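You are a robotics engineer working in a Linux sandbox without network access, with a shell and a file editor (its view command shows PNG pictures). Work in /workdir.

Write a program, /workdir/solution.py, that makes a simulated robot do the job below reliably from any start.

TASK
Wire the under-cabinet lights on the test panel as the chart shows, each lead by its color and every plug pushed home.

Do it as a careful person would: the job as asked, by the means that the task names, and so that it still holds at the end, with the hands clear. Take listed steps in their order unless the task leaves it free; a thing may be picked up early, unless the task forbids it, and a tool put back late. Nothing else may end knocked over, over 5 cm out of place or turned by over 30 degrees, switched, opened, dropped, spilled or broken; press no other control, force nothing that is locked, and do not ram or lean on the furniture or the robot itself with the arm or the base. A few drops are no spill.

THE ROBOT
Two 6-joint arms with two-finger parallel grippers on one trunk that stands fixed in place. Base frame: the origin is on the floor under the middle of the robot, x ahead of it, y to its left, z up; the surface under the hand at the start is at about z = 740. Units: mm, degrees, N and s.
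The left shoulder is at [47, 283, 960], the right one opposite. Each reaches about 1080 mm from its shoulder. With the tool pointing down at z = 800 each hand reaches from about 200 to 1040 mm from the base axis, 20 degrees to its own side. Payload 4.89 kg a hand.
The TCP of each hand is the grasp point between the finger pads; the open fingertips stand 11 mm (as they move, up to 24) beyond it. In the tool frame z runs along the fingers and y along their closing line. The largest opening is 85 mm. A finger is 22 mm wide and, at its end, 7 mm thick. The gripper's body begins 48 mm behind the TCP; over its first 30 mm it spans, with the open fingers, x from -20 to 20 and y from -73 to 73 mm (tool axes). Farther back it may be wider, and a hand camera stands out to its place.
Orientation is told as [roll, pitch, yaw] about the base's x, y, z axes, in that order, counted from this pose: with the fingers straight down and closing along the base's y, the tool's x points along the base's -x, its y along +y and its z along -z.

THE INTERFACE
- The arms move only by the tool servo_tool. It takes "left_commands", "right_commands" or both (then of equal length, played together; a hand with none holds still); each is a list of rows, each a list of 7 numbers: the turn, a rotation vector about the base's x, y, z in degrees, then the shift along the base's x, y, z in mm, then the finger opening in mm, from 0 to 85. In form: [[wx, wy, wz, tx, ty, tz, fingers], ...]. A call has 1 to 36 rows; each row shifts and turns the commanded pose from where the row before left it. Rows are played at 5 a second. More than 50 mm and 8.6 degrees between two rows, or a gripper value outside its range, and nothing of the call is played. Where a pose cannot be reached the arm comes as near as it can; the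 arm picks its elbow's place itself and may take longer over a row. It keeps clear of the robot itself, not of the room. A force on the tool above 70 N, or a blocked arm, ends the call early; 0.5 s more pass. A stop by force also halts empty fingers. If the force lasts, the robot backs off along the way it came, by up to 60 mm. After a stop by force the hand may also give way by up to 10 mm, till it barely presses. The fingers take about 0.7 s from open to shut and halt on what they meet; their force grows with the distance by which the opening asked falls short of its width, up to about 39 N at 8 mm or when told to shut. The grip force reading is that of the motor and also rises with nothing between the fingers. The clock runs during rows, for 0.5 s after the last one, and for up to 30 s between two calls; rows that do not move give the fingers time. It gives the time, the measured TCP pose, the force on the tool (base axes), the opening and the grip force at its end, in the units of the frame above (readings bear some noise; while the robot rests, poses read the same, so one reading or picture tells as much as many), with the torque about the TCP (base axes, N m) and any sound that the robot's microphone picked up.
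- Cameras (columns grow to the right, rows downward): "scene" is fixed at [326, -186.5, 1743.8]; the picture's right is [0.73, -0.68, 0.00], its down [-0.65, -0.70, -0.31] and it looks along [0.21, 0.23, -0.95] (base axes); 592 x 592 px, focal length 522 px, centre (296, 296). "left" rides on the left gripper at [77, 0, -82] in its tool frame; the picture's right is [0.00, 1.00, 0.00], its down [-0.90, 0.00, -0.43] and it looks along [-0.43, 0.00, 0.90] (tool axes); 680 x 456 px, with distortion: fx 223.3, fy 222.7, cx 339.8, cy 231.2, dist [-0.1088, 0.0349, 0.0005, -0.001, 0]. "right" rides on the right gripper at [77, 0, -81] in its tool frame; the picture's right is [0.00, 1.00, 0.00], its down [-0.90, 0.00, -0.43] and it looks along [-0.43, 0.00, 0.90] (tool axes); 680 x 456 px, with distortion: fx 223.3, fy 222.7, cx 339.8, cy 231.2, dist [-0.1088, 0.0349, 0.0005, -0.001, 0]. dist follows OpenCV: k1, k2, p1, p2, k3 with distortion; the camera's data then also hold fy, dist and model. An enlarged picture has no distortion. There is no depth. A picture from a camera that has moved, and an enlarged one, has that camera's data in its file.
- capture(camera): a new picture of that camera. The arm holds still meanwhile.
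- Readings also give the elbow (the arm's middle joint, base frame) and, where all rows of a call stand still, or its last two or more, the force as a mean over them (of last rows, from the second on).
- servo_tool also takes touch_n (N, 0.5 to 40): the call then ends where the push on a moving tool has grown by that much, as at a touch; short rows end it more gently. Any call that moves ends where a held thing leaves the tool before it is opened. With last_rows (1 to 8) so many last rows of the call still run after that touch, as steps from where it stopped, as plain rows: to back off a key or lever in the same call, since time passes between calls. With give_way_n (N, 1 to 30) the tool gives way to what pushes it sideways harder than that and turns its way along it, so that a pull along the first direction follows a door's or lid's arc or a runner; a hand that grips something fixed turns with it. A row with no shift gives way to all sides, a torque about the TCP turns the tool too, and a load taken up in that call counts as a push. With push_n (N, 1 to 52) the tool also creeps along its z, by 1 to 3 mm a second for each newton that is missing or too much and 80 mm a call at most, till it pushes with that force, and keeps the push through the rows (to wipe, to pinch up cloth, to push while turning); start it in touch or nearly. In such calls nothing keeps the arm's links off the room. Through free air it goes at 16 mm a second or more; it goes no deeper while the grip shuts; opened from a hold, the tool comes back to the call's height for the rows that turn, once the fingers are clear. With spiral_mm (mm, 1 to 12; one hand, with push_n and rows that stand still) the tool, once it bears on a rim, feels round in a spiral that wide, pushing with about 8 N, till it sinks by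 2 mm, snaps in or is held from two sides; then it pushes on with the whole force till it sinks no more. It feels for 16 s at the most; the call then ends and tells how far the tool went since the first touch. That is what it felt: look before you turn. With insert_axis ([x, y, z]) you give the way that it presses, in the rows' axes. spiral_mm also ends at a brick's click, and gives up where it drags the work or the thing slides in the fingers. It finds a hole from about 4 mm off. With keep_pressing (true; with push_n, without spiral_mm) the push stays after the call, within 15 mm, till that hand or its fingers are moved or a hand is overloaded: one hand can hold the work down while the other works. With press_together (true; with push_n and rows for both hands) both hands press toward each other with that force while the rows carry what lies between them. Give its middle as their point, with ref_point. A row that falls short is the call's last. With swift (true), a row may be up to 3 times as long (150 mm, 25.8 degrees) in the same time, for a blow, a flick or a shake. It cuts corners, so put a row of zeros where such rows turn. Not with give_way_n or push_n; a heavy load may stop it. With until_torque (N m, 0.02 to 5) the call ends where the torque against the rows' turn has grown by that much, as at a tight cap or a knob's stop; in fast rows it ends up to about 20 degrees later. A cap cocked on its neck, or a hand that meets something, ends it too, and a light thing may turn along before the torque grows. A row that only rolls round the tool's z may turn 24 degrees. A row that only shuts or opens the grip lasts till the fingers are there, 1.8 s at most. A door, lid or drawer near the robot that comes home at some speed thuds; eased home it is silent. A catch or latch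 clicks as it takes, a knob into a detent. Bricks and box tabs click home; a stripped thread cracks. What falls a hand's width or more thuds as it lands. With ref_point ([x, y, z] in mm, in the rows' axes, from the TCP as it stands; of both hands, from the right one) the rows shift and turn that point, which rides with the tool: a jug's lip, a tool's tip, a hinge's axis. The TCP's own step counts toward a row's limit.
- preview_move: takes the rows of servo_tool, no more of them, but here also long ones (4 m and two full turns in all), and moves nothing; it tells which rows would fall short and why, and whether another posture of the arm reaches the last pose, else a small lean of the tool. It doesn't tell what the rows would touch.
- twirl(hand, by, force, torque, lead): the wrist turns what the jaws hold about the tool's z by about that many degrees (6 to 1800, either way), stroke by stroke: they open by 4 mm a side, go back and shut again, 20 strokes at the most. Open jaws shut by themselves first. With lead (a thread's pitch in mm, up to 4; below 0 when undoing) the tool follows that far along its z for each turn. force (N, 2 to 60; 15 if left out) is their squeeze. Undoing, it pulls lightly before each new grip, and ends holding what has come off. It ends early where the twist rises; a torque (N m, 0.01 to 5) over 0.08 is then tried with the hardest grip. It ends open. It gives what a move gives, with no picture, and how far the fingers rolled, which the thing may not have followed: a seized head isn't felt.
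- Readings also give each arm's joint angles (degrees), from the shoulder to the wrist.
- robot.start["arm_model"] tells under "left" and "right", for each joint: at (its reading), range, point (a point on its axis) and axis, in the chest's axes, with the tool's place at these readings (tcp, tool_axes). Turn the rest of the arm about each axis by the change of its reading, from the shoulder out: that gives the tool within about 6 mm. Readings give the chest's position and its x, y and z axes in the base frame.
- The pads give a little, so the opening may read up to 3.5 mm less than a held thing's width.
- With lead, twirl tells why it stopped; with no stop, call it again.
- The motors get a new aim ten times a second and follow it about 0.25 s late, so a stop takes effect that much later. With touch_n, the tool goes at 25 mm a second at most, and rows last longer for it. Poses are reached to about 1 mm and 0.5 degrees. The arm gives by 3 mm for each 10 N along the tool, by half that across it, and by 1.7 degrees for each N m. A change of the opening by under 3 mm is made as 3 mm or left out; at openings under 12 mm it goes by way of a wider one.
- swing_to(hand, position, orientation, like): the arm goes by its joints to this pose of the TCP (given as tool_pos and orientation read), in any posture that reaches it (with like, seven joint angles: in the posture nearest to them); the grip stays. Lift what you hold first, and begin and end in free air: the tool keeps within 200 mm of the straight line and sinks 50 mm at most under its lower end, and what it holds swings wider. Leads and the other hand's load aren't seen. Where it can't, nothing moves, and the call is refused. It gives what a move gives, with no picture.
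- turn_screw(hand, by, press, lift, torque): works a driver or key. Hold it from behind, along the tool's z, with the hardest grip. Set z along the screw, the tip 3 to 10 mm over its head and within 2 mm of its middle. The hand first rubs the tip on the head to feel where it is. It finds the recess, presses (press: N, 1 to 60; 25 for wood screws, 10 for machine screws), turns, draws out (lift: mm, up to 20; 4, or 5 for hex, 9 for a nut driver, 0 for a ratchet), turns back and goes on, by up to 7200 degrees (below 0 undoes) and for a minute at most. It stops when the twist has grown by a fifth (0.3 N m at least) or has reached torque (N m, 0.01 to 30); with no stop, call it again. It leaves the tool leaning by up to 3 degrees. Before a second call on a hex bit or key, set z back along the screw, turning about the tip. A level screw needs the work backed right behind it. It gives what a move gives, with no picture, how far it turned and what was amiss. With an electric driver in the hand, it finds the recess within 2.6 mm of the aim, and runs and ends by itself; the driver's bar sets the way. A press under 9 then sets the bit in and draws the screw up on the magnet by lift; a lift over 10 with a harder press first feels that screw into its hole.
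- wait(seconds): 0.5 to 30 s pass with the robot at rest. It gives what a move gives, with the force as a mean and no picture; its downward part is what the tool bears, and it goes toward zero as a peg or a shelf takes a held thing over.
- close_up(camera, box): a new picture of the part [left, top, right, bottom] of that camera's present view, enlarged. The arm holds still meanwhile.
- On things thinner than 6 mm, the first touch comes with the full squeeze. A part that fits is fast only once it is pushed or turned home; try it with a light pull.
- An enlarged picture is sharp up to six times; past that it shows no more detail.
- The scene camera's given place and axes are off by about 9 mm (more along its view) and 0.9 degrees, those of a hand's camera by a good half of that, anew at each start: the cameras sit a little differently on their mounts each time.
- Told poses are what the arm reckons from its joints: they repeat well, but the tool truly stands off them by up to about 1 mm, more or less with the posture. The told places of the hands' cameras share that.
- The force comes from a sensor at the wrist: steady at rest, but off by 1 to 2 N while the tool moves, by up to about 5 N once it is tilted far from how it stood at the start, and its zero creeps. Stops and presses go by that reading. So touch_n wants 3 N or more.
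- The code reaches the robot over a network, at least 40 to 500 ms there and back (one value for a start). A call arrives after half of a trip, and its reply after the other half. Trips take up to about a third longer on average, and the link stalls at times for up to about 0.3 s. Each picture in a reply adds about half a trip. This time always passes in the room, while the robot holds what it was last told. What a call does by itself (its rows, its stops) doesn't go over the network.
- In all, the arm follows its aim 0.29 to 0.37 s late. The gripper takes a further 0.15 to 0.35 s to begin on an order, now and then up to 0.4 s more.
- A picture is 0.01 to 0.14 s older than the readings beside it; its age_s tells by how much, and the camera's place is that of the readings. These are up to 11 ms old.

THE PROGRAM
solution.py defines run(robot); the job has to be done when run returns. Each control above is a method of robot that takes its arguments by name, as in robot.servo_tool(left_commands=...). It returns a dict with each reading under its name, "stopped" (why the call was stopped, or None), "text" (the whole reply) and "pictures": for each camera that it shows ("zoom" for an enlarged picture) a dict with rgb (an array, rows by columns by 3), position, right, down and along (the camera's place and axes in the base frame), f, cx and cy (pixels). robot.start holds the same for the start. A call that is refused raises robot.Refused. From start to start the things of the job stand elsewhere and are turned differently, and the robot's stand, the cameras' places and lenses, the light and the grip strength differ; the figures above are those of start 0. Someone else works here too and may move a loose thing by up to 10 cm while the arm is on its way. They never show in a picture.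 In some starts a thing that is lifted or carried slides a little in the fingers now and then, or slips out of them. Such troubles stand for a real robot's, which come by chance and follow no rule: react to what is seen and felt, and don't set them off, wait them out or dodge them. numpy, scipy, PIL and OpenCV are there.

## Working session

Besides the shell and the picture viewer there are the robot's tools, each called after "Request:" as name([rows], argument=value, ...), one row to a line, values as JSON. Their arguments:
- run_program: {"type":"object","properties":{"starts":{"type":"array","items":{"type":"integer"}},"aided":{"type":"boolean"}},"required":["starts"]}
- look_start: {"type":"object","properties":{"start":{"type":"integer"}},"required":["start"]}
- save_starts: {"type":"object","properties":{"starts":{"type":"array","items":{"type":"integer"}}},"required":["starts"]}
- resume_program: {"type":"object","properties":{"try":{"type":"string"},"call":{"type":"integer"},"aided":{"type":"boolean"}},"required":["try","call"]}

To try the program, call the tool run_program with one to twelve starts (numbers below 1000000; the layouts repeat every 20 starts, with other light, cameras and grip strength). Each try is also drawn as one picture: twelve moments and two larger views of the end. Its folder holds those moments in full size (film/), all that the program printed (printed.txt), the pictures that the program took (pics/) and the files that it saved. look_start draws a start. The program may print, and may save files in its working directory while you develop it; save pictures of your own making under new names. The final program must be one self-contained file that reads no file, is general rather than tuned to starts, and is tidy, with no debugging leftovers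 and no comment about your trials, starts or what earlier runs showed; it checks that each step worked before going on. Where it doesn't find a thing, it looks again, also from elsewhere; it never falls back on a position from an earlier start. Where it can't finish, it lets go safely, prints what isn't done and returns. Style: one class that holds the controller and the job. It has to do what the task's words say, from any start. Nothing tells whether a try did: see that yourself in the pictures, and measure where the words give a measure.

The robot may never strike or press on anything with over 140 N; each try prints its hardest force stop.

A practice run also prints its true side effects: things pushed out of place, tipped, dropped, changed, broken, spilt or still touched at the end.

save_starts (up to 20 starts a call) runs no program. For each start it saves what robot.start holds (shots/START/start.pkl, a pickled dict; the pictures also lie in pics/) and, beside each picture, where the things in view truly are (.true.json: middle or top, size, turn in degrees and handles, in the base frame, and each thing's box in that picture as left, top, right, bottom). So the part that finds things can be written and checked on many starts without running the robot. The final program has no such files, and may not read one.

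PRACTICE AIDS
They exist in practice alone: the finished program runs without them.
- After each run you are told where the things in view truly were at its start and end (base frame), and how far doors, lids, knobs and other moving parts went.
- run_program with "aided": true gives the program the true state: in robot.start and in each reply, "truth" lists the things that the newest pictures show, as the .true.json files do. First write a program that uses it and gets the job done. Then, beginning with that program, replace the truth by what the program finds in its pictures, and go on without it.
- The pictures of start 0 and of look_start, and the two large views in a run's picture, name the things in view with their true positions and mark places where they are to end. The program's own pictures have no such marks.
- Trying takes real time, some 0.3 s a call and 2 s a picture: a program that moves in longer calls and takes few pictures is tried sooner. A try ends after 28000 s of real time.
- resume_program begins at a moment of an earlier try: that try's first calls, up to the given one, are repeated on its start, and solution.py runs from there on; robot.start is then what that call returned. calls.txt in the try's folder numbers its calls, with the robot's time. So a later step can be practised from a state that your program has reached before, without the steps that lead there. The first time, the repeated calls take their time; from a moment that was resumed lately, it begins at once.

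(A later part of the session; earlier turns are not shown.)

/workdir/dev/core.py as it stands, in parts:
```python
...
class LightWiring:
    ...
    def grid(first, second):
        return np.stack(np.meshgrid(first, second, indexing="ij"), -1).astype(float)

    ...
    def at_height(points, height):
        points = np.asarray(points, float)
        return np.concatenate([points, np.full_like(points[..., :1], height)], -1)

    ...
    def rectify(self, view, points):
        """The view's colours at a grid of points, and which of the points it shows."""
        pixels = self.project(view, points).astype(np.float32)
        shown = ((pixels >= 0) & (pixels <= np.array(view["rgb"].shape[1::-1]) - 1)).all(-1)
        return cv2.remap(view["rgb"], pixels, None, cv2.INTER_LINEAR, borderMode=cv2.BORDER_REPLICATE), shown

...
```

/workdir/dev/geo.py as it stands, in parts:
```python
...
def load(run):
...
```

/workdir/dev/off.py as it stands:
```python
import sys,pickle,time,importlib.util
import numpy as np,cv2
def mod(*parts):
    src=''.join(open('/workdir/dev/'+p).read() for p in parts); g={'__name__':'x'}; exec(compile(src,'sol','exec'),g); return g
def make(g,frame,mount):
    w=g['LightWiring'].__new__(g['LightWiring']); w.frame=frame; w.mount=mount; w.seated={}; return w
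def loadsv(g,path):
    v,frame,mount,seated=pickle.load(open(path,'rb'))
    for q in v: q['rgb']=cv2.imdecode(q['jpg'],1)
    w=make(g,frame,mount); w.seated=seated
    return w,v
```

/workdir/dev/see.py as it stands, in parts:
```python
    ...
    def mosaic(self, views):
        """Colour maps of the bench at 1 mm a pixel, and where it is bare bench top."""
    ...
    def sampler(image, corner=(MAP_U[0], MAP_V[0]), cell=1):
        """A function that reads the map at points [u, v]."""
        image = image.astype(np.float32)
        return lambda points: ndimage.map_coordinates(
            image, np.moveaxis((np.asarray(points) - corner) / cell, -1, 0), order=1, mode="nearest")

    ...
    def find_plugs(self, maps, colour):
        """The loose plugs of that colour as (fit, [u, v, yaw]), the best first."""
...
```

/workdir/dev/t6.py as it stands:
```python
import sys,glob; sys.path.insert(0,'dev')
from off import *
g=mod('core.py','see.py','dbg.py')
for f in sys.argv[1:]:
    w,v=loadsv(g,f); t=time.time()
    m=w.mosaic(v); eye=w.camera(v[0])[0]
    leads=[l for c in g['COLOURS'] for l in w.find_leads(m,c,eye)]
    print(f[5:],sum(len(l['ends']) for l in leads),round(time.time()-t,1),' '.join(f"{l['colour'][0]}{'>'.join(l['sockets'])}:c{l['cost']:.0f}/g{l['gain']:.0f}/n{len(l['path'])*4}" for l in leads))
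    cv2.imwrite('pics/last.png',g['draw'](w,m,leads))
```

View /workdir/pics/m.png

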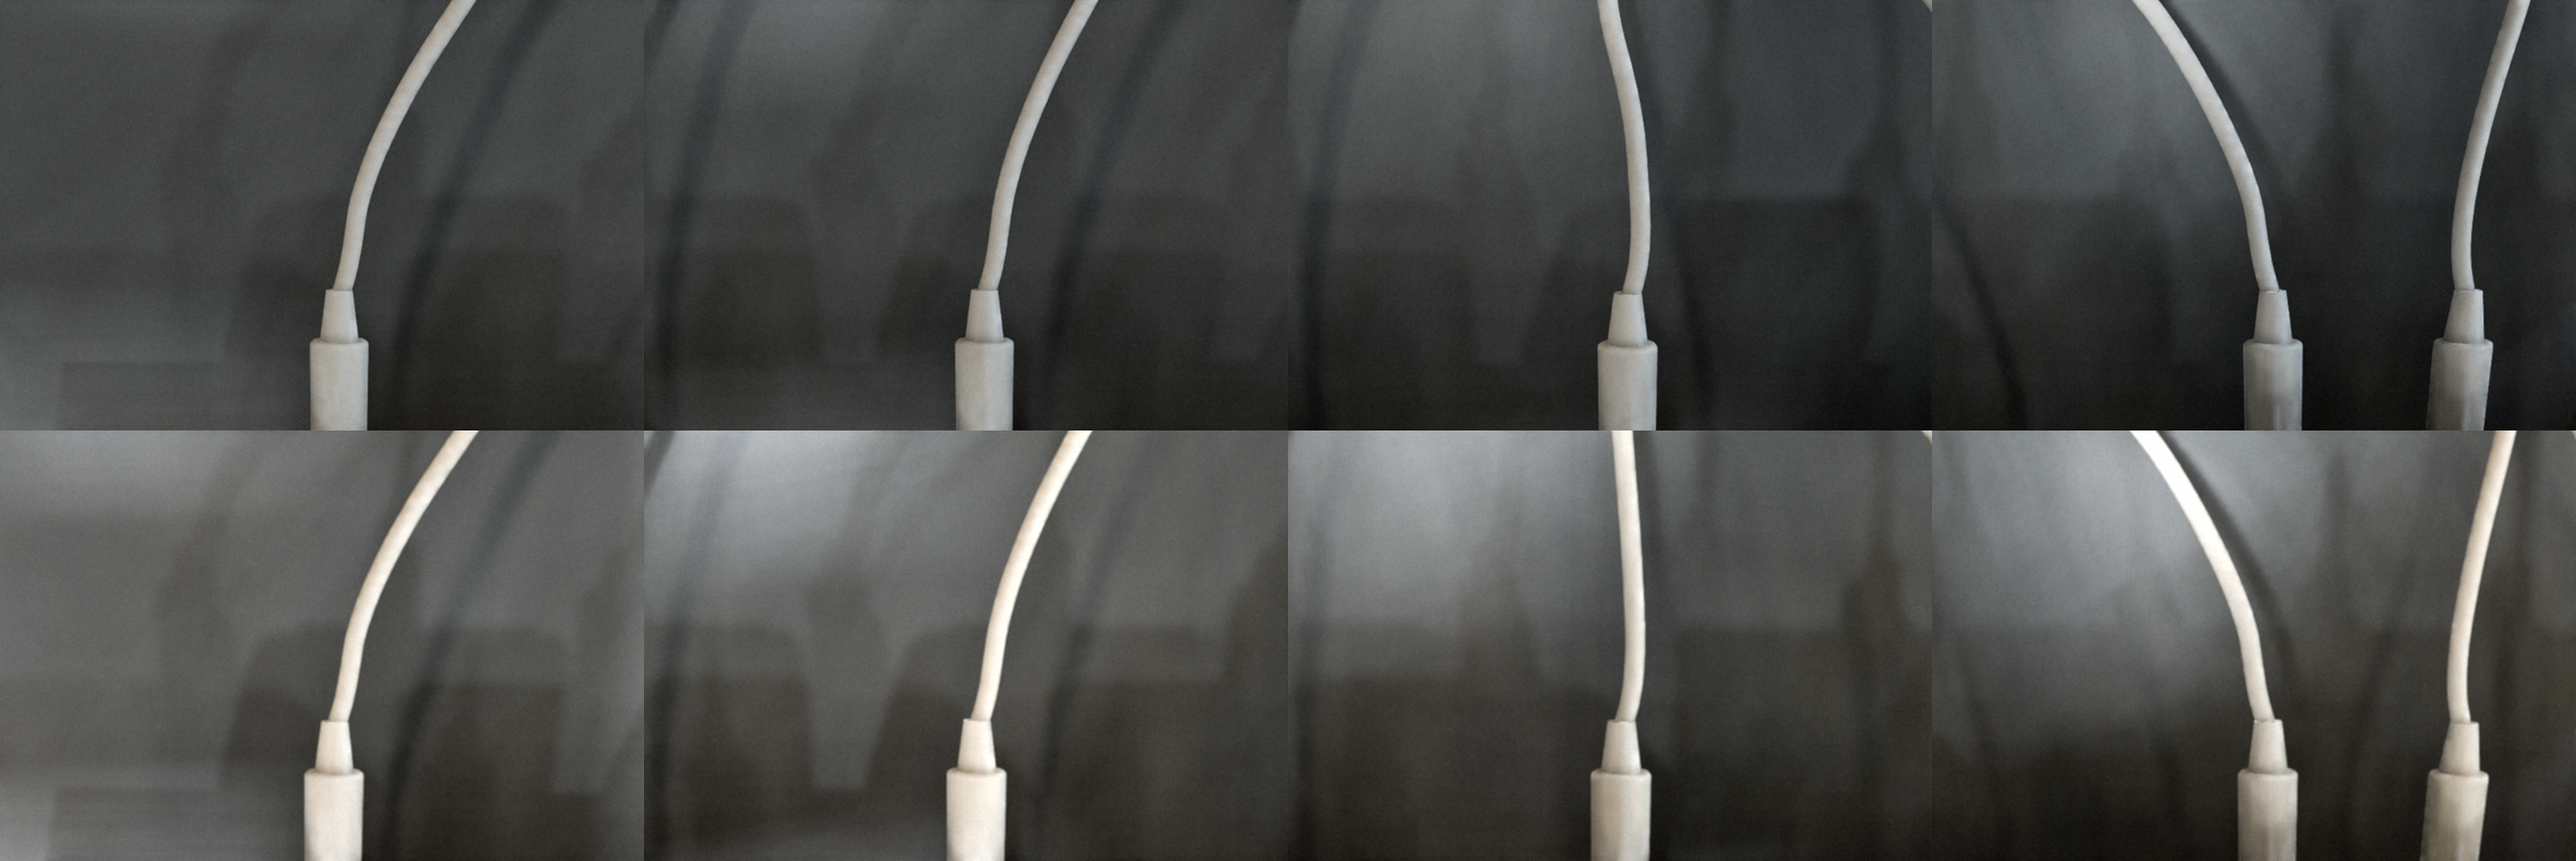

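```bash
cd /workdir; cat > dev/hands.py <<'EOF'
import sys,pickle,cv2,numpy as np
ims=[]
for f in sys.argv[2:]:
    v,fr,mo,se,name,pose=pickle.load(open(f,'rb')); im=cv2.imdecode(v[0]['jpg'],1)[...,::-1]
    h,w=im.shape[:2]; im=(255*(im[:,w//2-90:w//2+90]/255)**.6).astype(np.uint8).copy()
    cv2.putText(im,f.split('start')[1].split('/')[0]+' '+name,(2,14),0,.5,(0,0,255),1); ims.append(cv2.resize(im,(180,455)))
n=int(sys.argv[1]); ims+=[ims[0]*0]*(-len(ims)%n)
cv2.imwrite('pics/m.png',np.vstack([np.hstack(ims[k:k+n]) for k in range(0,len(ims),n)]))
EOF
python dev/hands.py 10 runs/009_start24/hand*.pkl runs/009_start22/hand*.pkl; for s in 20 22 24; do echo == $s; grep -v "^  " runs/009_start$s/log.txt | grep -v "socket\|inspect" | sed -E 's/(SURVEY [0-9]+ sb[0-9]+).*/\1/' | cut -c1-100 | awk '{printf "%s%s", $0, (/^[0-9]+ (plug|cord)/ ? "\n" : " ; ")}' | sed -E 's/ +/ /g'; done
```

```text
== 20
72 SURVEY 1 sb0 ; 72 RELAY yellow [-225. -155.] 0 left -107 to [-270, 280] -90 0.95 ; 86 cord [-224.9 -155.4] [0. 0.5] 0.96
115 SURVEY 2 sb0 ; 115 PLUG white [ -80. -359. -27.] -27 right PANTRY ; 127 plug [ -79.8 -359.2 -27. ] [ -80.3 -356.4 -23.5] 0.96
157 SURVEY 3 sb0 ; 157 PLUG white [ -81. -261. 1.] 1 right 3 ; 167 plug [ -80.7 -260.7 1. ] [ -80. -259.7 2. ] 0.95
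197 SURVEY 4 sb0 ; 197 RELAY white [-233. 30.] 0 left -90 to [-270, -30] -90 0.0 ; 212 cord [-232.9 30.3] [0. 0.5] 0.94
238 SURVEY 5 sb0 ; 238 RELAY white [-141. 132.] -41 left -108 to [-390, 90] -90 0.99 ; 248 cord [-140.6 132.2] [ 0. -0.5] 0.98
275 SURVEY 6 sb0 ; 275 RELAY white [-302. -2.] 1 left -157 to [-438, 90] -90 1.05 ; 286 cord [-301.7 -2.3] [0. 0.] 0.94
313 SURVEY 7 sb0 ; 313 PLUG white [-102. -21. -11.] -11 left 1 ; 321 plug [-101.7 -21. -11. ] [-101.4 -21. -10. ] 0.7
350 SURVEY 8 sb0 ; 350 PLUG white [-105. -73. -7.] -7 right RANGE ; 362 plug [-104.6 -72.7 -7. ] [-104.4 -71.9 -6.5] 0.84
392 SURVEY 9 sb0 ; 392 RELAY white [-449. 96.] 0 left -98 to [-342, -10] -90 0.0 ; 405 cord [-449.4 95.9] [0. 0.5] 0.96
432 SURVEY 10 sb0 ; 432 PLUG white [-192. 32. -9.] -9 left 2 ; 441 plug [-192.2 31.8 -9. ] [-190.4 30.8 -10. ] 0.8
470 SURVEY 11 sb0 ; 470 PLUG white [-166. -65. -37.] -37 right SINK ; 483 plug [-166.3 -64.7 -37. ] [-165.8 -64.5 -38. ] 0.89
513 SURVEY 12 sb0 ; 513 RELAY black [-219. 143.] 0 left -94 to [-306, 420] -90 0.99 ; 527 cord [-218.9 143. ] [ 0. -0.5] 0.96
567 SURVEY 14 sb0 ; 567 RELAY yellow [-272. 281.] 0 left -95 to [-270, 160] -90 0.0 ; 581 cord [-271.8 281.3] [0. 0.] 1.0
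620 SURVEY 16 sb0 ; 620 PLUG yellow [-96. 196. 5.] 5 left SENSOR ; 632 plug [-95.5 195.9 5. ] [-95. 195.7 3.5] 0.95
674 SURVEY 18 sb0 ; 674 PLUG yellow [-97. 125. 9.] 9 left DOOR ; 687 plug [-96.5 125.3 9. ] [-96. 124.8 8. ] 0.94
728 SURVEY 20 sb0 ; 728 RELAY black [-313. 406.] 3 left 104 to [-282, 240] 90 0.61 ; 742 cord [-313.2 406.4] [0. 0.] 1.0
780 SURVEY 22 sb0 ; 780 PLUG black [-104. 266. -15.] -15 left DRIVER ; 792 plug [-103.5 266.5 -15. ] [-106.5 272.7 -7. ] 0.84
823 SURVEY 23 sb0 ; 823 PLUG black [-113. 194. -9.] -9 left POWER ; 832 plug [-112.6 193.9 -9. ] [-112.9 194.7 -8.5] 0.78
== 22
70 SURVEY 1 sb0 ; 70 RELAY white [-222. -39.] 0 right -78 to [-450, 80] -90 1.02 ; 78 cord [-222.1 -38.7] [ 0. -0.5] 1.0
102 SURVEY 2 sb1 ; 102 RELAY yellow [-261. -188.] 0 left -84 to [-330, 290] -90 0.97 ; 116 cord [-261.2 -187.7] [0. 0.] 1.0
144 SURVEY 3 sb0 ; 144 PLUG white [-150. -368. -15.] -15 right PANTRY ; 154 plug [-150.4 -368.2 -15. ] [-149.9 -365.9 -12.5] 0.96
184 SURVEY 4 sb0 ; 184 PLUG white [-124. -278. 15.] 15 left 3 ; 197 plug [-123.5 -277.6 15. ] [-122. -275.6 16. ] 0.94
227 SURVEY 5 sb0 ; 227 RELAY black [-298. -70.] 0 left -62 to [-270, 420] -90 1.0 ; 235 cord [-298.4 -70.3] [0. 0.] 1.0
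265 SURVEY 6 sb0 ; 265 RELAY white [-473. 87.] 0 right -96 to [-270, 10] -90 0.0 ; 281 SURVEY 7 sb1 ; 281 RELAY white [-467. 84.] 0 right -91 to [-270, 10] -90 0.0 ; 293 SURVEY 8 sb2 ; 293 RELAY white [-447. 121.] -12 right 29 to [-318, 10] 90 2.43 ; 304 SURVEY 9 sb3 ; 304 RELAY white [-446. 121.] 12 right 31 to [-318, 10] 90 2.43 ; 316 SURVEY 10 sb4 ; 316 RELAY white [-423. 21.] -24 left 0 to [-366, 10] -90 4.84 ; 328 cord [-423.2 20.6] [ 2. -0.5] 0.95
369 SURVEY 12 sb0 ; 369 RELAY white [-365. 86.] 0 left -58 to [-270, 10] -90 0.02 ; 381 cord [-365. 86.] [ 0. -1.] 0.31
384 SURVEY 13 sb1 ; 384 RELAY white [-358. 105.] 0 left -28 to [-270, 10] -90 0.03 ; 393 cord [-357.7 105.2] [40. -2.] 0.66
414 SURVEY 15 sb2 ; 414 RELAY white [-364. 81.] -12 left -86 to [-318, 10] -90 2.4 ; 426 cord [-364.4 81. ] [ 2. -0.5] 0.9
452 SURVEY 16 sb0 ; 452 PLUG white [-106. 28. -5.] -5 left 1 ; 460 plug [-105.6 27.7 -5. ] [-104.4 28.2 -6. ] 0.76
499 SURVEY 18 sb0 ; 499 PLUG white [-182. -62. -59.] -59 right RANGE ; 506 plug [-182.1 -61.6 -59. ] [-182.1 -63.1 -59.5] 0.95
544 SURVEY 20 sb0 ; 544 RELAY white [-248. 172.] 0 left -83 to [-318, -10] -90 0.0 ; 556 cord [-247.7 172.3] [0. 0.] 0.94
594 SURVEY 22 sb0 ; 594 PLUG white [-152. 26. -5.] -5 left 2 ; 605 plug [-152.2 25.9 -5. ] [-151.7 24.9 -4. ] 0.76
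645 SURVEY 24 sb0 ; 645 DRAW white [-190. -62.] 85 left -180 to [-217. -53.] -157 ; 659 cord [-190.1 -62. ] [0. 0.5] 0.95
693 SURVEY 26 sb0 ; 693 PLUG white [-147. -56. 5.] 5 right SINK ; 701 plug [-147.3 -55.6 5. ] [-146.5 -55.9 5.5] 0.91
740 SURVEY 28 sb0 ; 740 RELAY yellow [-336. 288.] 0 left -90 to [-270, 160] -90 0.0 ; 752 cord [-335.8 287.6] [0. 0.] 0.99
773 SURVEY 30 sb1 ; 773 RELAY yellow [-335. 287.] 0 left -91 to [-270, 160] -90 0.0 ; 785 cord [-335.4 287.4] [0. 0.] 1.0
808 SURVEY 32 sb2 ; 808 RELAY yellow [-319. 244.] -12 left 140 to [-318, 160] 90 2.42 ; 822 cord [-318.9 244. ] [ 0. -0.5] 1.0
846 SURVEY 34 sb3 ; 846 RELAY yellow [-321. 328.] 11 left -128 to [-306, 160] -90 1.82 ; 860 cord [-320.5 327.8] [ 0. -1.] 1.0
900 SURVEY 36 sb0 ; 900 PLUG yellow [-169. 232. 29.] 29 left SENSOR ; 911 plug [-169.1 231.7 29. ] [-169.6 231.7 25.5] 0.92
954 SURVEY 38 sb0 ; 954 PLUG yellow [-95. 122. 7.] 7 left DOOR ; 966 plug [-94.6 122.4 7. ] [-95.3 122.1 6. ] 0.94
1007 SURVEY 40 sb0 ; 1007 RELAY black [-279. 412.] 0 left 99 to [-270, 240] 90 0.0 ; 1020 cord [-279.3 412.5] [ 0. -0.5] 1.0
1058 SURVEY 42 sb0 ; 1058 PLUG black [-97. 268. -9.] -9 left DRIVER ; 1070 plug [-96.6 267.5 -9. ] [-98.1 273.3 -5. ] 0.84
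1097 SURVEY 43 sb0 ; 1097 PLUG black [-105. 198. 11.] 11 left POWER ; 1106 plug [-104.6 197.8 11. ] [-104.1 198.8 9. ] 0.79
== 24
71 SURVEY 1 sb0 ; 71 RELAY white [-218. -94.] 0 right -72 to [-342, -20] -90 0.08 ; 80 cord [-217.5 -93.5] [ 0. -0.5] 0.98
105 SURVEY 2 sb0 ; 105 RELAY yellow [-270. -179.] 0 left -103 to [-318, 240] -90 0.92 ; 119 cord [-269.8 -179.3] [0. 0.5] 1.0
149 SURVEY 3 sb0 ; 149 PLUG white [-110. -370. 15.] 15 right PANTRY ; 160 plug [-109.7 -370.2 15. ] [-108.2 -369.2 16. ] 0.96
190 SURVEY 4 sb0 ; 190 PLUG white [-131. -288. 21.] 21 right 3 ; 199 plug [-131.5 -287.6 21. ] [-131.7 -286.1 20. ] 0.95
229 SURVEY 5 sb0 ; 229 PLUG white [-175. 12. -7.] -7 right 1 ; 238 plug [-175.2 11.8 -7. ] [-175.2 12.1 -8.5] 0.95
267 SURVEY 6 sb0 ; 267 RELAY white [-213. 96.] 0 left -46 to [-438, -110] -90 1.0 ; 280 cord [-212.8 96.2] [ 0. -1.] 0.85
307 SURVEY 7 sb0 ; 307 RELAY black [-268. 128.] 0 left -73 to [-270, 370] -90 0.94 ; 316 cord [-268.1 127.9] [0. 0.] 1.0
365 SURVEY 10 sb0 ; 365 PLUG white [-170. -77. -59.] -59 right RANGE ; 377 plug [-170.2 -76.9 -59. ] [-168.9 -76.9 -59.5] 0.93
415 SURVEY 12 sb0 ; 415 RELAY white [-445. -111.] 0 right -88 to [-342, -20] -90 0.0 ; 424 cord [-445.2 -111.5] [ 0. -0.5] 0.98
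451 SURVEY 13 sb0 ; 451 PLUG white [-170. 3. -7.] -7 right 2 ; 460 plug [-170.3 2.9 -7. ] [-169.8 3.4 -9. ] 0.94
489 SURVEY 14 sb0 ; 489 DRAW white [-198. -45.] 85 right -36 to [-241. -53.] 23 ; 498 cord [-197.6 -45.3] [0. 0.] 0.97
518 SURVEY 15 sb0 ; 518 PLUG white [-172. -54. 5.] 5 right SINK ; 526 plug [-172.3 -53.8 5. ] [-172.8 -53.8 4. ] 0.82
564 SURVEY 17 sb0 ; 564 RELAY yellow [-323. 235.] 0 left -88 to [-270, 160] -90 0.0 ; 577 cord [-322.6 234.5] [ 0. -1.] 0.94
603 SURVEY 18 sb0 ; 603 PLUG yellow [-102. 196. -1.] -1 left SENSOR ; 612 plug [-101.7 195.8 -1. ] [-101.2 195.3 -3. ] 0.94
652 SURVEY 20 sb0 ; 652 PLUG yellow [-97. 127. 9.] 9 left DOOR ; 664 plug [-96.5 127.3 9. ] [-97. 128.3 9. ] 0.94
717 SURVEY 23 sb0 ; 717 RELAY black [-278. 376.] 0 left -100 to [-270, 240] -90 0.01 ; 727 cord [-278.1 376.1] [0. 0.] 1.0
753 SURVEY 24 sb0 ; 753 PLUG black [-114. 277. -13.] -13 left DRIVER ; 762 plug [-113.6 277.4 -13. ] [-114.1 280.6 -7. ] 0.86
793 SURVEY 25 sb0 ; 793 PLUG black [-99. 202. 15.] 15 left POWER ; 803 plug [-98.7 201.8 15. ] [-99.2 201.5 13. ] 0.81
```

View /workdir/pics/m.png

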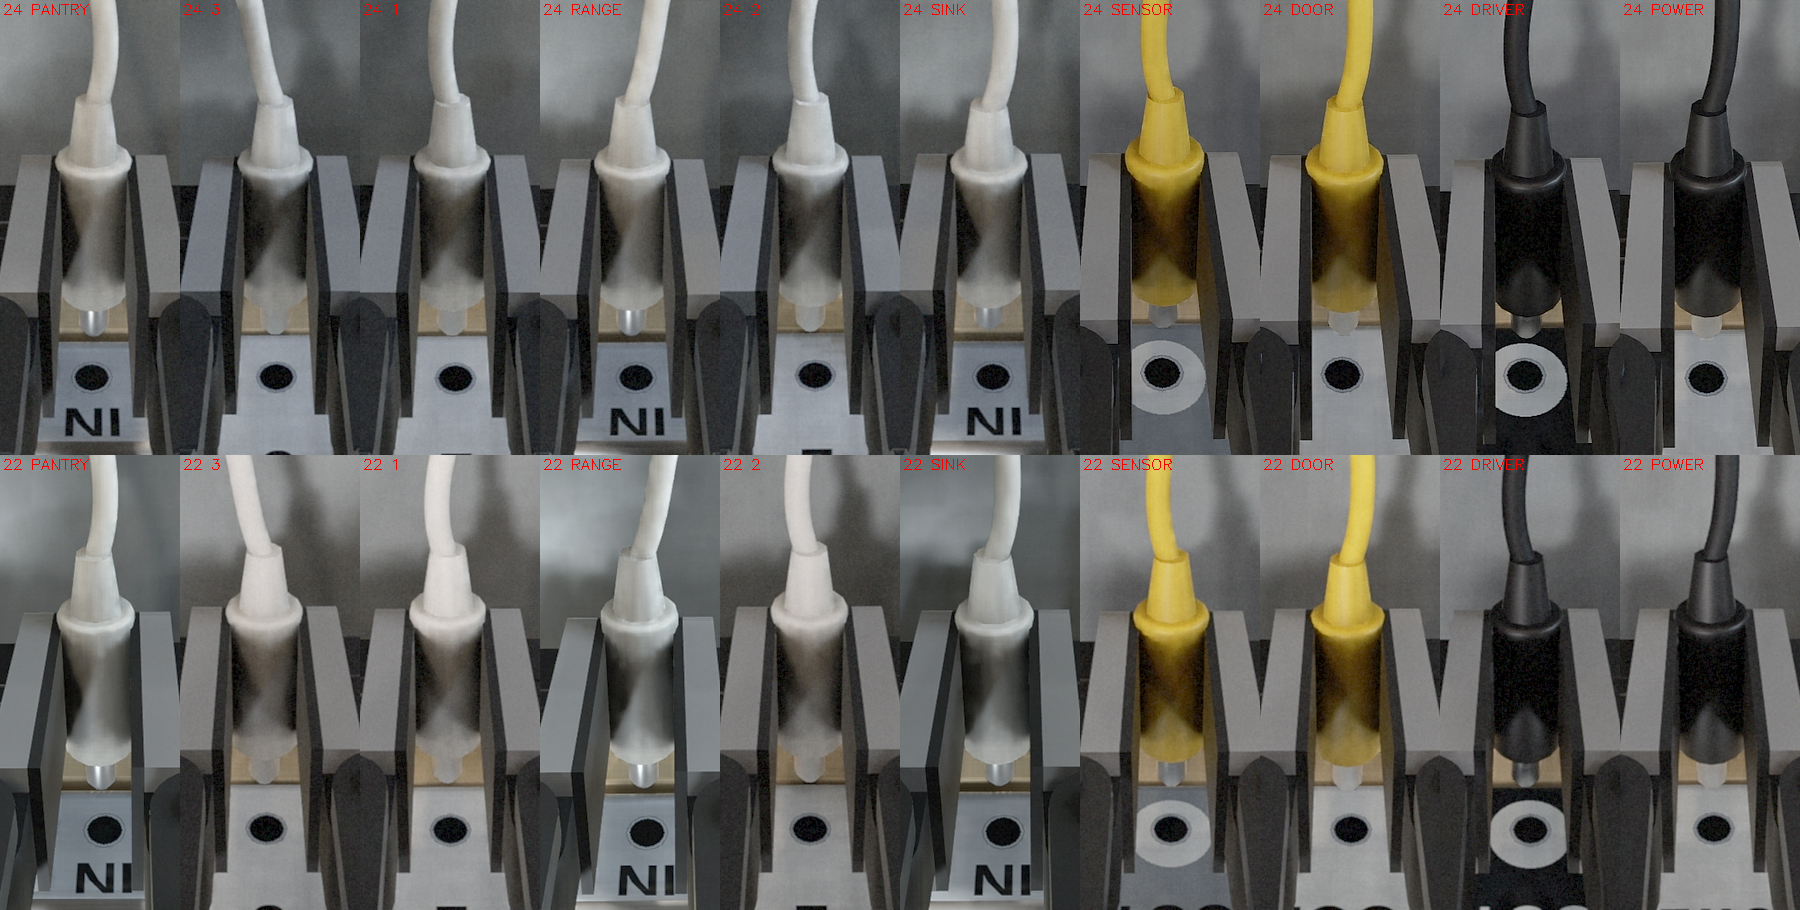

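```bash
cd /workdir; f=runs/009_start22/log.txt; (awk '/^78 cord/,/^102 SURVEY/' $f; awk '/^265 RELAY/,/^304 SURVEY/' $f;  awk '/^752 cord/,/^773 SURVEY/' $f; awk '/^785 cord/,/^808 SURVEY/' $f; awk '/^822 cord/,/^846 SURVEY/' $f) | grep -v SURVEY | cut -c1-250; grep -h "stopped\|reach" runs/009*/log.txt | grep -v "touch_n" | cut -c1-240
```

```text
78 cord [-222.1  -38.7] [ 0.  -0.5] 1.0
  80 r n4 [-222.8, -38.0, 36.0, 0.1, 0.3, -78.6] [-0.1, -0.1, 0.5] gap 16.4 
  83 r n11 [-223.2, -38.1, 25.0, 0.1, 0.3, -78.6] [-0.3, 0.0, 1.0] gap 16.4 {'touch_n': 3} stopped in row 8 (right hand): the force on the tool changed by as much as was asked; the commanded pose now lies on the row's line, as far along as t
  84 r n2 [-222.4, -38.6, 26.0, -0.1, -0.4, -78.6] [-0.4, 0.0, 0.1] gap 16.4 
  86 r n3 [-222.5, -38.6, 26.0, -0.1, -0.4, -78.6] [-0.2, -0.3, 0.3] gap 3.2 
  91 r n23 [-234.7, 80.0, 286.0, -0.1, -0.3, -89.9] [-0.1, -0.8, 0.0] gap 3.2 
  96 r n28 [-431.2, 80.1, 108.1, -0.1, -0.2, -89.9] [-0.4, -0.7, 0.1] gap 3.2  right hand out of reach, approached as far as the arm can: row 22 (row 22: the arm would meet the other arm; short by 13.0 mm and 0.0 degrees)
  98 r n3 [-431.2, 80.1, 108.1, -0.1, -0.3, -89.9] [-0.2, -0.5, 0.3] gap 16.4 
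  99 r n1 [-431.1, 80.1, 108.1, -0.1, -0.3, -89.9] [0.0, -0.6, 0.2] gap 16.4 
  102 r n14 [-151.1, -20.6, 489.1, 0.0, -0.1, 0.0] [-0.3, -0.3, 0.1] gap 16.4 
265 RELAY white [-473.   87.] 0 right -96 to [-270, 10] -90 0.0
  273 l n11 [-239.7, 380.0, 380.7, -0.4, 0.1, -0.3] [0.6, -0.6, 0.0] gap 16.0 
  278 r n21 [-453.2, 22.2, 169.3, -0.1, -0.2, -88.4] [-0.5, -0.1, 0.5] gap 16.0  right hand out of reach, approached as far as the arm can: row 18 (row 18: the arm would meet the other arm; short by 25.0 mm and 3.0 degrees)
  281 r n13 [-149.4, -20.7, 490.2, 0.1, 0.1, -0.2] [-0.6, -0.3, 0.0] gap 16.0 
281 RELAY white [-467.   84.] 0 right -91 to [-270, 10] -90 0.0
  290 r n14 [-432.1, 72.0, 187.4, -0.1, -0.2, -81.2] [-0.5, -0.1, 0.5] gap 16.0  right hand out of reach, approached as far as the arm can: row 11 (row 11: the arm would meet the other arm; short by 12.0 mm and 2.0 degrees)
  293 r n12 [-149.3, -19.7, 490.0, 0.1, 0.4, 0.0] [-0.8, -0.4, 0.3] gap 16.0 
293 RELAY white [-447.  121.] -12 right 29 to [-318, 10] 90 2.43
  301 r n13 [-413.3, 105.5, 187.3, -0.2, 0.4, 26.3] [-0.8, -0.3, 0.5] gap 16.0  right hand out of reach, approached as far as the arm can: row 10 (row 10: the arm would meet the other arm; short by 9.0 mm and 1.0 degrees)
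  304 r n11 [-150.4, -19.9, 490.8, 0.4, -0.1, 0.0] [-0.4, -0.2, 0.7] gap 16.0 
752 cord [-335.8  287.6] [0. 0.] 0.99
  754 l n4 [-335.4, 288.7, 35.9, -0.2, -0.2, -89.8] [0.1, 0.3, 0.5] gap 16.4 
  757 l n11 [-335.7, 288.5, 25.6, -0.2, -0.2, -89.8] [0.3, -0.2, 0.6] gap 16.4 {'touch_n': 3}
  758 l n4 [-336.3, 289.2, 109.6, -0.1, -0.2, -89.8] [0.1, -0.2, 0.0] gap 16.4 
  762 l n15 [-150.6, -19.4, 499.0, -0.1, 0.1, -0.3] [-0.2, 0.6, -0.1] gap 16.4 
  770 l n11 [-239.8, 381.2, 389.7, -0.4, -0.2, -0.4] [0.0, -0.1, 0.4] gap 16.4 
  773 r n13 [-119.9, -169.0, 449.4, 0.2, 0.2, -0.1] [-0.5, -0.3, -0.2] gap 22.0 
785 cord [-335.4  287.4] [0. 0.] 1.0
  787 l n4 [-334.8, 288.6, 45.4, -0.1, 0.0, -91.1] [0.0, 0.1, 0.1] gap 16.4 
  790 l n11 [-334.9, 288.5, 25.7, -0.1, 0.0, -91.1] [0.1, 0.0, 0.6] gap 16.4 {'touch_n': 3}
  792 l n4 [-334.9, 289.7, 109.8, 0.0, 0.0, -91.1] [0.6, 0.2, -0.1] gap 16.4 
  796 l n15 [-150.1, -18.9, 499.0, 0.1, -0.1, -0.1] [0.2, 0.1, 0.0] gap 16.4 
  805 l n11 [-239.6, 381.4, 389.7, -0.2, -0.2, -0.2] [0.2, -0.5, 0.2] gap 16.4 
  808 r n13 [-120.0, -169.3, 448.4, 0.2, 0.2, -0.1] [-0.5, -0.8, -0.2] gap 22.0 
822 cord [-318.9  244. ] [ 0.  -0.5] 1.0
  824 l n4 [-317.5, 245.4, 45.2, 0.0, -0.3, 139.5] [0.0, -0.5, 0.4] gap 16.4 
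  827 l n11 [-317.8, 245.4, 25.0, 0.0, -0.2, 139.5] [0.1, -0.2, 0.3] gap 16.4 {'touch_n': 3}
  829 l n4 [-317.3, 246.1, 108.8, 0.0, -0.2, 139.5] [0.4, -0.1, -0.3] gap 16.4 
  834 l n21 [-148.9, -19.4, 499.5, 0.0, 0.1, 0.0] [-0.3, 0.0, 0.0] gap 16.4 
  843 l n11 [-238.6, 380.9, 389.7, -0.3, 0.0, 0.1] [0.3, -0.3, -0.1] gap 16.4 
  846 r n13 [-119.6, -167.9, 448.0, 0.2, 0.2, 0.0] [-0.8, -0.7, -0.1] gap 22.0 
  96 r n28 [-431.2, 80.1, 108.1, -0.1, -0.2, -89.9] [-0.4, -0.7, 0.1] gap 3.2  right hand out of reach, approached as far as the arm can: row 22 (row 22: the arm would meet the other arm; short by 13.0 mm and 0.0 degrees)
  278 r n21 [-453.2, 22.2, 169.3, -0.1, -0.2, -88.4] [-0.5, -0.1, 0.5] gap 16.0  right hand out of reach, approached as far as the arm can: row 18 (row 18: the arm would meet the other arm; short by 25.0 mm and 3.0 degrees)
  290 r n14 [-432.1, 72.0, 187.4, -0.1, -0.2, -81.2] [-0.5, -0.1, 0.5] gap 16.0  right hand out of reach, approached as far as the arm can: row 11 (row 11: the arm would meet the other arm; short by 12.0 mm and 2.0 degrees)
  301 r n13 [-413.3, 105.5, 187.3, -0.2, 0.4, 26.3] [-0.8, -0.3, 0.5] gap 16.0  right hand out of reach, approached as far as the arm can: row 10 (row 10: the arm would meet the other arm; short by 9.0 mm and 1.0 degrees)
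  313 r n13 [-412.9, 105.7, 189.3, 0.0, -0.1, 27.0] [-0.1, 0.0, 0.3] gap 16.0  right hand out of reach, approached as far as the arm can: row 10 (row 10: the arm would meet the other arm; short by 11.0 mm and 1.0 degrees)
```

```bash
cd /workdir; python dev/t6.py runs/009_start20/sv13.pkl runs/009_start20/sv15.pkl runs/009_start22/sv17.pkl runs/009_start22/sv31.pkl runs/009_start24/sv08.pkl runs/009_start24/sv11.pkl runs/009_start24/sv19.pkl runs/009_start24/sv21.pkl 2>&1 | tail -12
```

```text
009_start20/sv13.pkl 8 4.6 w3>PANTRY:c4/g76/n388 w1>RANGE:c4/g76/n388 w2>SINK:c3/g77/n384 y:c2/g40/n376
009_start20/sv15.pkl 8 4.5 w3>PANTRY:c4/g76/n388 w1>RANGE:c4/g76/n388 w2>SINK:c3/g77/n384 y:c2/g46/n376
009_start22/sv17.pkl 8 4.0 w3>PANTRY:c3/g77/n388 w1:c3/g60/n376 w:c2/g53/n376 y:c2/g36/n372
009_start22/sv31.pkl 8 5.0 w3>PANTRY:c4/g76/n388 w1>RANGE:c4/g76/n388 w2>SINK:c3/g77/n384 y:c2/g37/n376
009_start24/sv08.pkl 8 3.9 w3>PANTRY:c3/g77/n388 w1:c2/g63/n376 w:c3/g49/n372 y:c2/g42/n376
009_start24/sv11.pkl 8 3.9 w3>PANTRY:c3/g77/n388 w1>RANGE:c3/g77/n388 w:c2/g51/n372 y:c2/g40/n376
009_start24/sv19.pkl 8 4.6 w3>PANTRY:c4/g76/n388 w1>RANGE:c3/g77/n388 w2>SINK:c3/g77/n384 ySENSOR:c2/g60/n380
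009_start24/sv21.pkl 8 4.6 w3>PANTRY:c3/g77/n388 w1>RANGE:c3/g77/n388 w2>SINK:c2/g78/n384 ySENSOR>DOOR:c3/g77/n384
```

```bash
cd /workdir; cat > dev/t8.py <<'EOF'
import sys; sys.path.insert(0,'dev')
from off import *
g=mod('core.py','see.py','act.py','dbg.py')
rows=[]
for f in sys.argv[2:]:
    w,v=loadsv(g,f); m=w.mosaic(v); u0,v0=map(int,sys.argv[1].split(','))
    pts=w.at_height(w.grid(np.arange(u0-130,u0+130,.5),np.arange(v0-110,v0+110,.5)),3)
    pic=np.zeros(pts.shape,np.uint8)
    for q in v:
        p,s=w.rectify(q,pts); pic[s]=p[s]
    b=w.sampler(m['black'])(pts[...,:2])
    print(f,[(round(s,2),p.round().tolist()) for s,p in w.find_plugs(m,'black')], round(cv2.GaussianBlur(m['black'],(0,0),4)[100:450,800:].max(),2))
    rows.append(np.vstack([pic[::-1,::-1,::-1],np.dstack([(b[::-1,::-1]*255).astype(np.uint8)]*3)]))
cv2.imwrite('pics/m.png',np.hstack(rows))
EOF
python dev/t8.py -200,400 runs/009_start20/sv13.pkl runs/009_start22/sv17.pkl runs/009_start24/sv08.pkl runs/009_start24/sv21.pkl
```

```text
runs/009_start20/sv13.pkl [(np.float64(0.71), [-13.0, -71.0, 5.0]), (np.float64(0.65), [-13.0, -159.0, 1.0]), (np.float64(0.62), [-14.0, -255.0, 1.0]), (np.float64(0.61), [-14.0, -351.0, -1.0]), (np.float64(0.57), [-144.0, 377.0, -1.0]), (np.float64(0.56), [-254.0, 474.0, -177.0]), (np.float64(0.54), [-303.0, 440.0, -125.0]), (np.float64(0.54), [-13.0, -30.0, 7.0]), (np.float64(0.53), [-137.0, 451.0, -15.0])] 0.99
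runs/009_start22/sv17.pkl [(np.float64(0.66), [-13.0, -71.0, 5.0]), (np.float64(0.66), [-14.0, -351.0, -1.0]), (np.float64(0.61), [-107.0, 385.0, 3.0]), (np.float64(0.56), [-160.0, 457.0, -19.0]), (np.float64(0.55), [-204.0, 471.0, 167.0]), (np.float64(0.54), [-105.0, 455.0, 1.0]), (np.float64(0.52), [-227.0, 471.0, 13.0]), (np.float64(0.52), [-272.0, 434.0, -115.0])] 0.97
runs/009_start24/sv08.pkl [(np.float64(0.69), [-13.0, -71.0, 3.0]), (np.float64(0.65), [-106.0, 334.0, 1.0]), (np.float64(0.57), [-158.0, 410.0, -15.0]), (np.float64(0.56), [-214.0, 424.0, 177.0]), (np.float64(0.54), [-101.0, 410.0, 3.0]), (np.float64(0.54), [-14.0, -350.0, -1.0]), (np.float64(0.51), [-217.0, 311.0, -175.0]), (np.float64(0.51), [-274.0, 372.0, -97.0])] 0.98
runs/009_start24/sv21.pkl [(np.float64(0.69), [-13.0, -71.0, 5.0]), (np.float64(0.64), [-105.0, 334.0, 1.0]), (np.float64(0.64), [-13.0, -158.0, -1.0]), (np.float64(0.58), [-14.0, -254.0, -1.0]), (np.float64(0.58), [-159.0, 410.0, -17.0]), (np.float64(0.56), [-101.0, 410.0, 5.0]), (np.float64(0.55), [-14.0, -350.0, -1.0]), (np.float64(0.53), [-213.0, 424.0, 175.0]), (np.float64(0.53), [-13.0, -29.0, 7.0]), (np.float64(0.52), [-273.0, 377.0, -103.0]), (np.float64(0.5), [-217.0, 311.0, -175.0])] 0.98
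```

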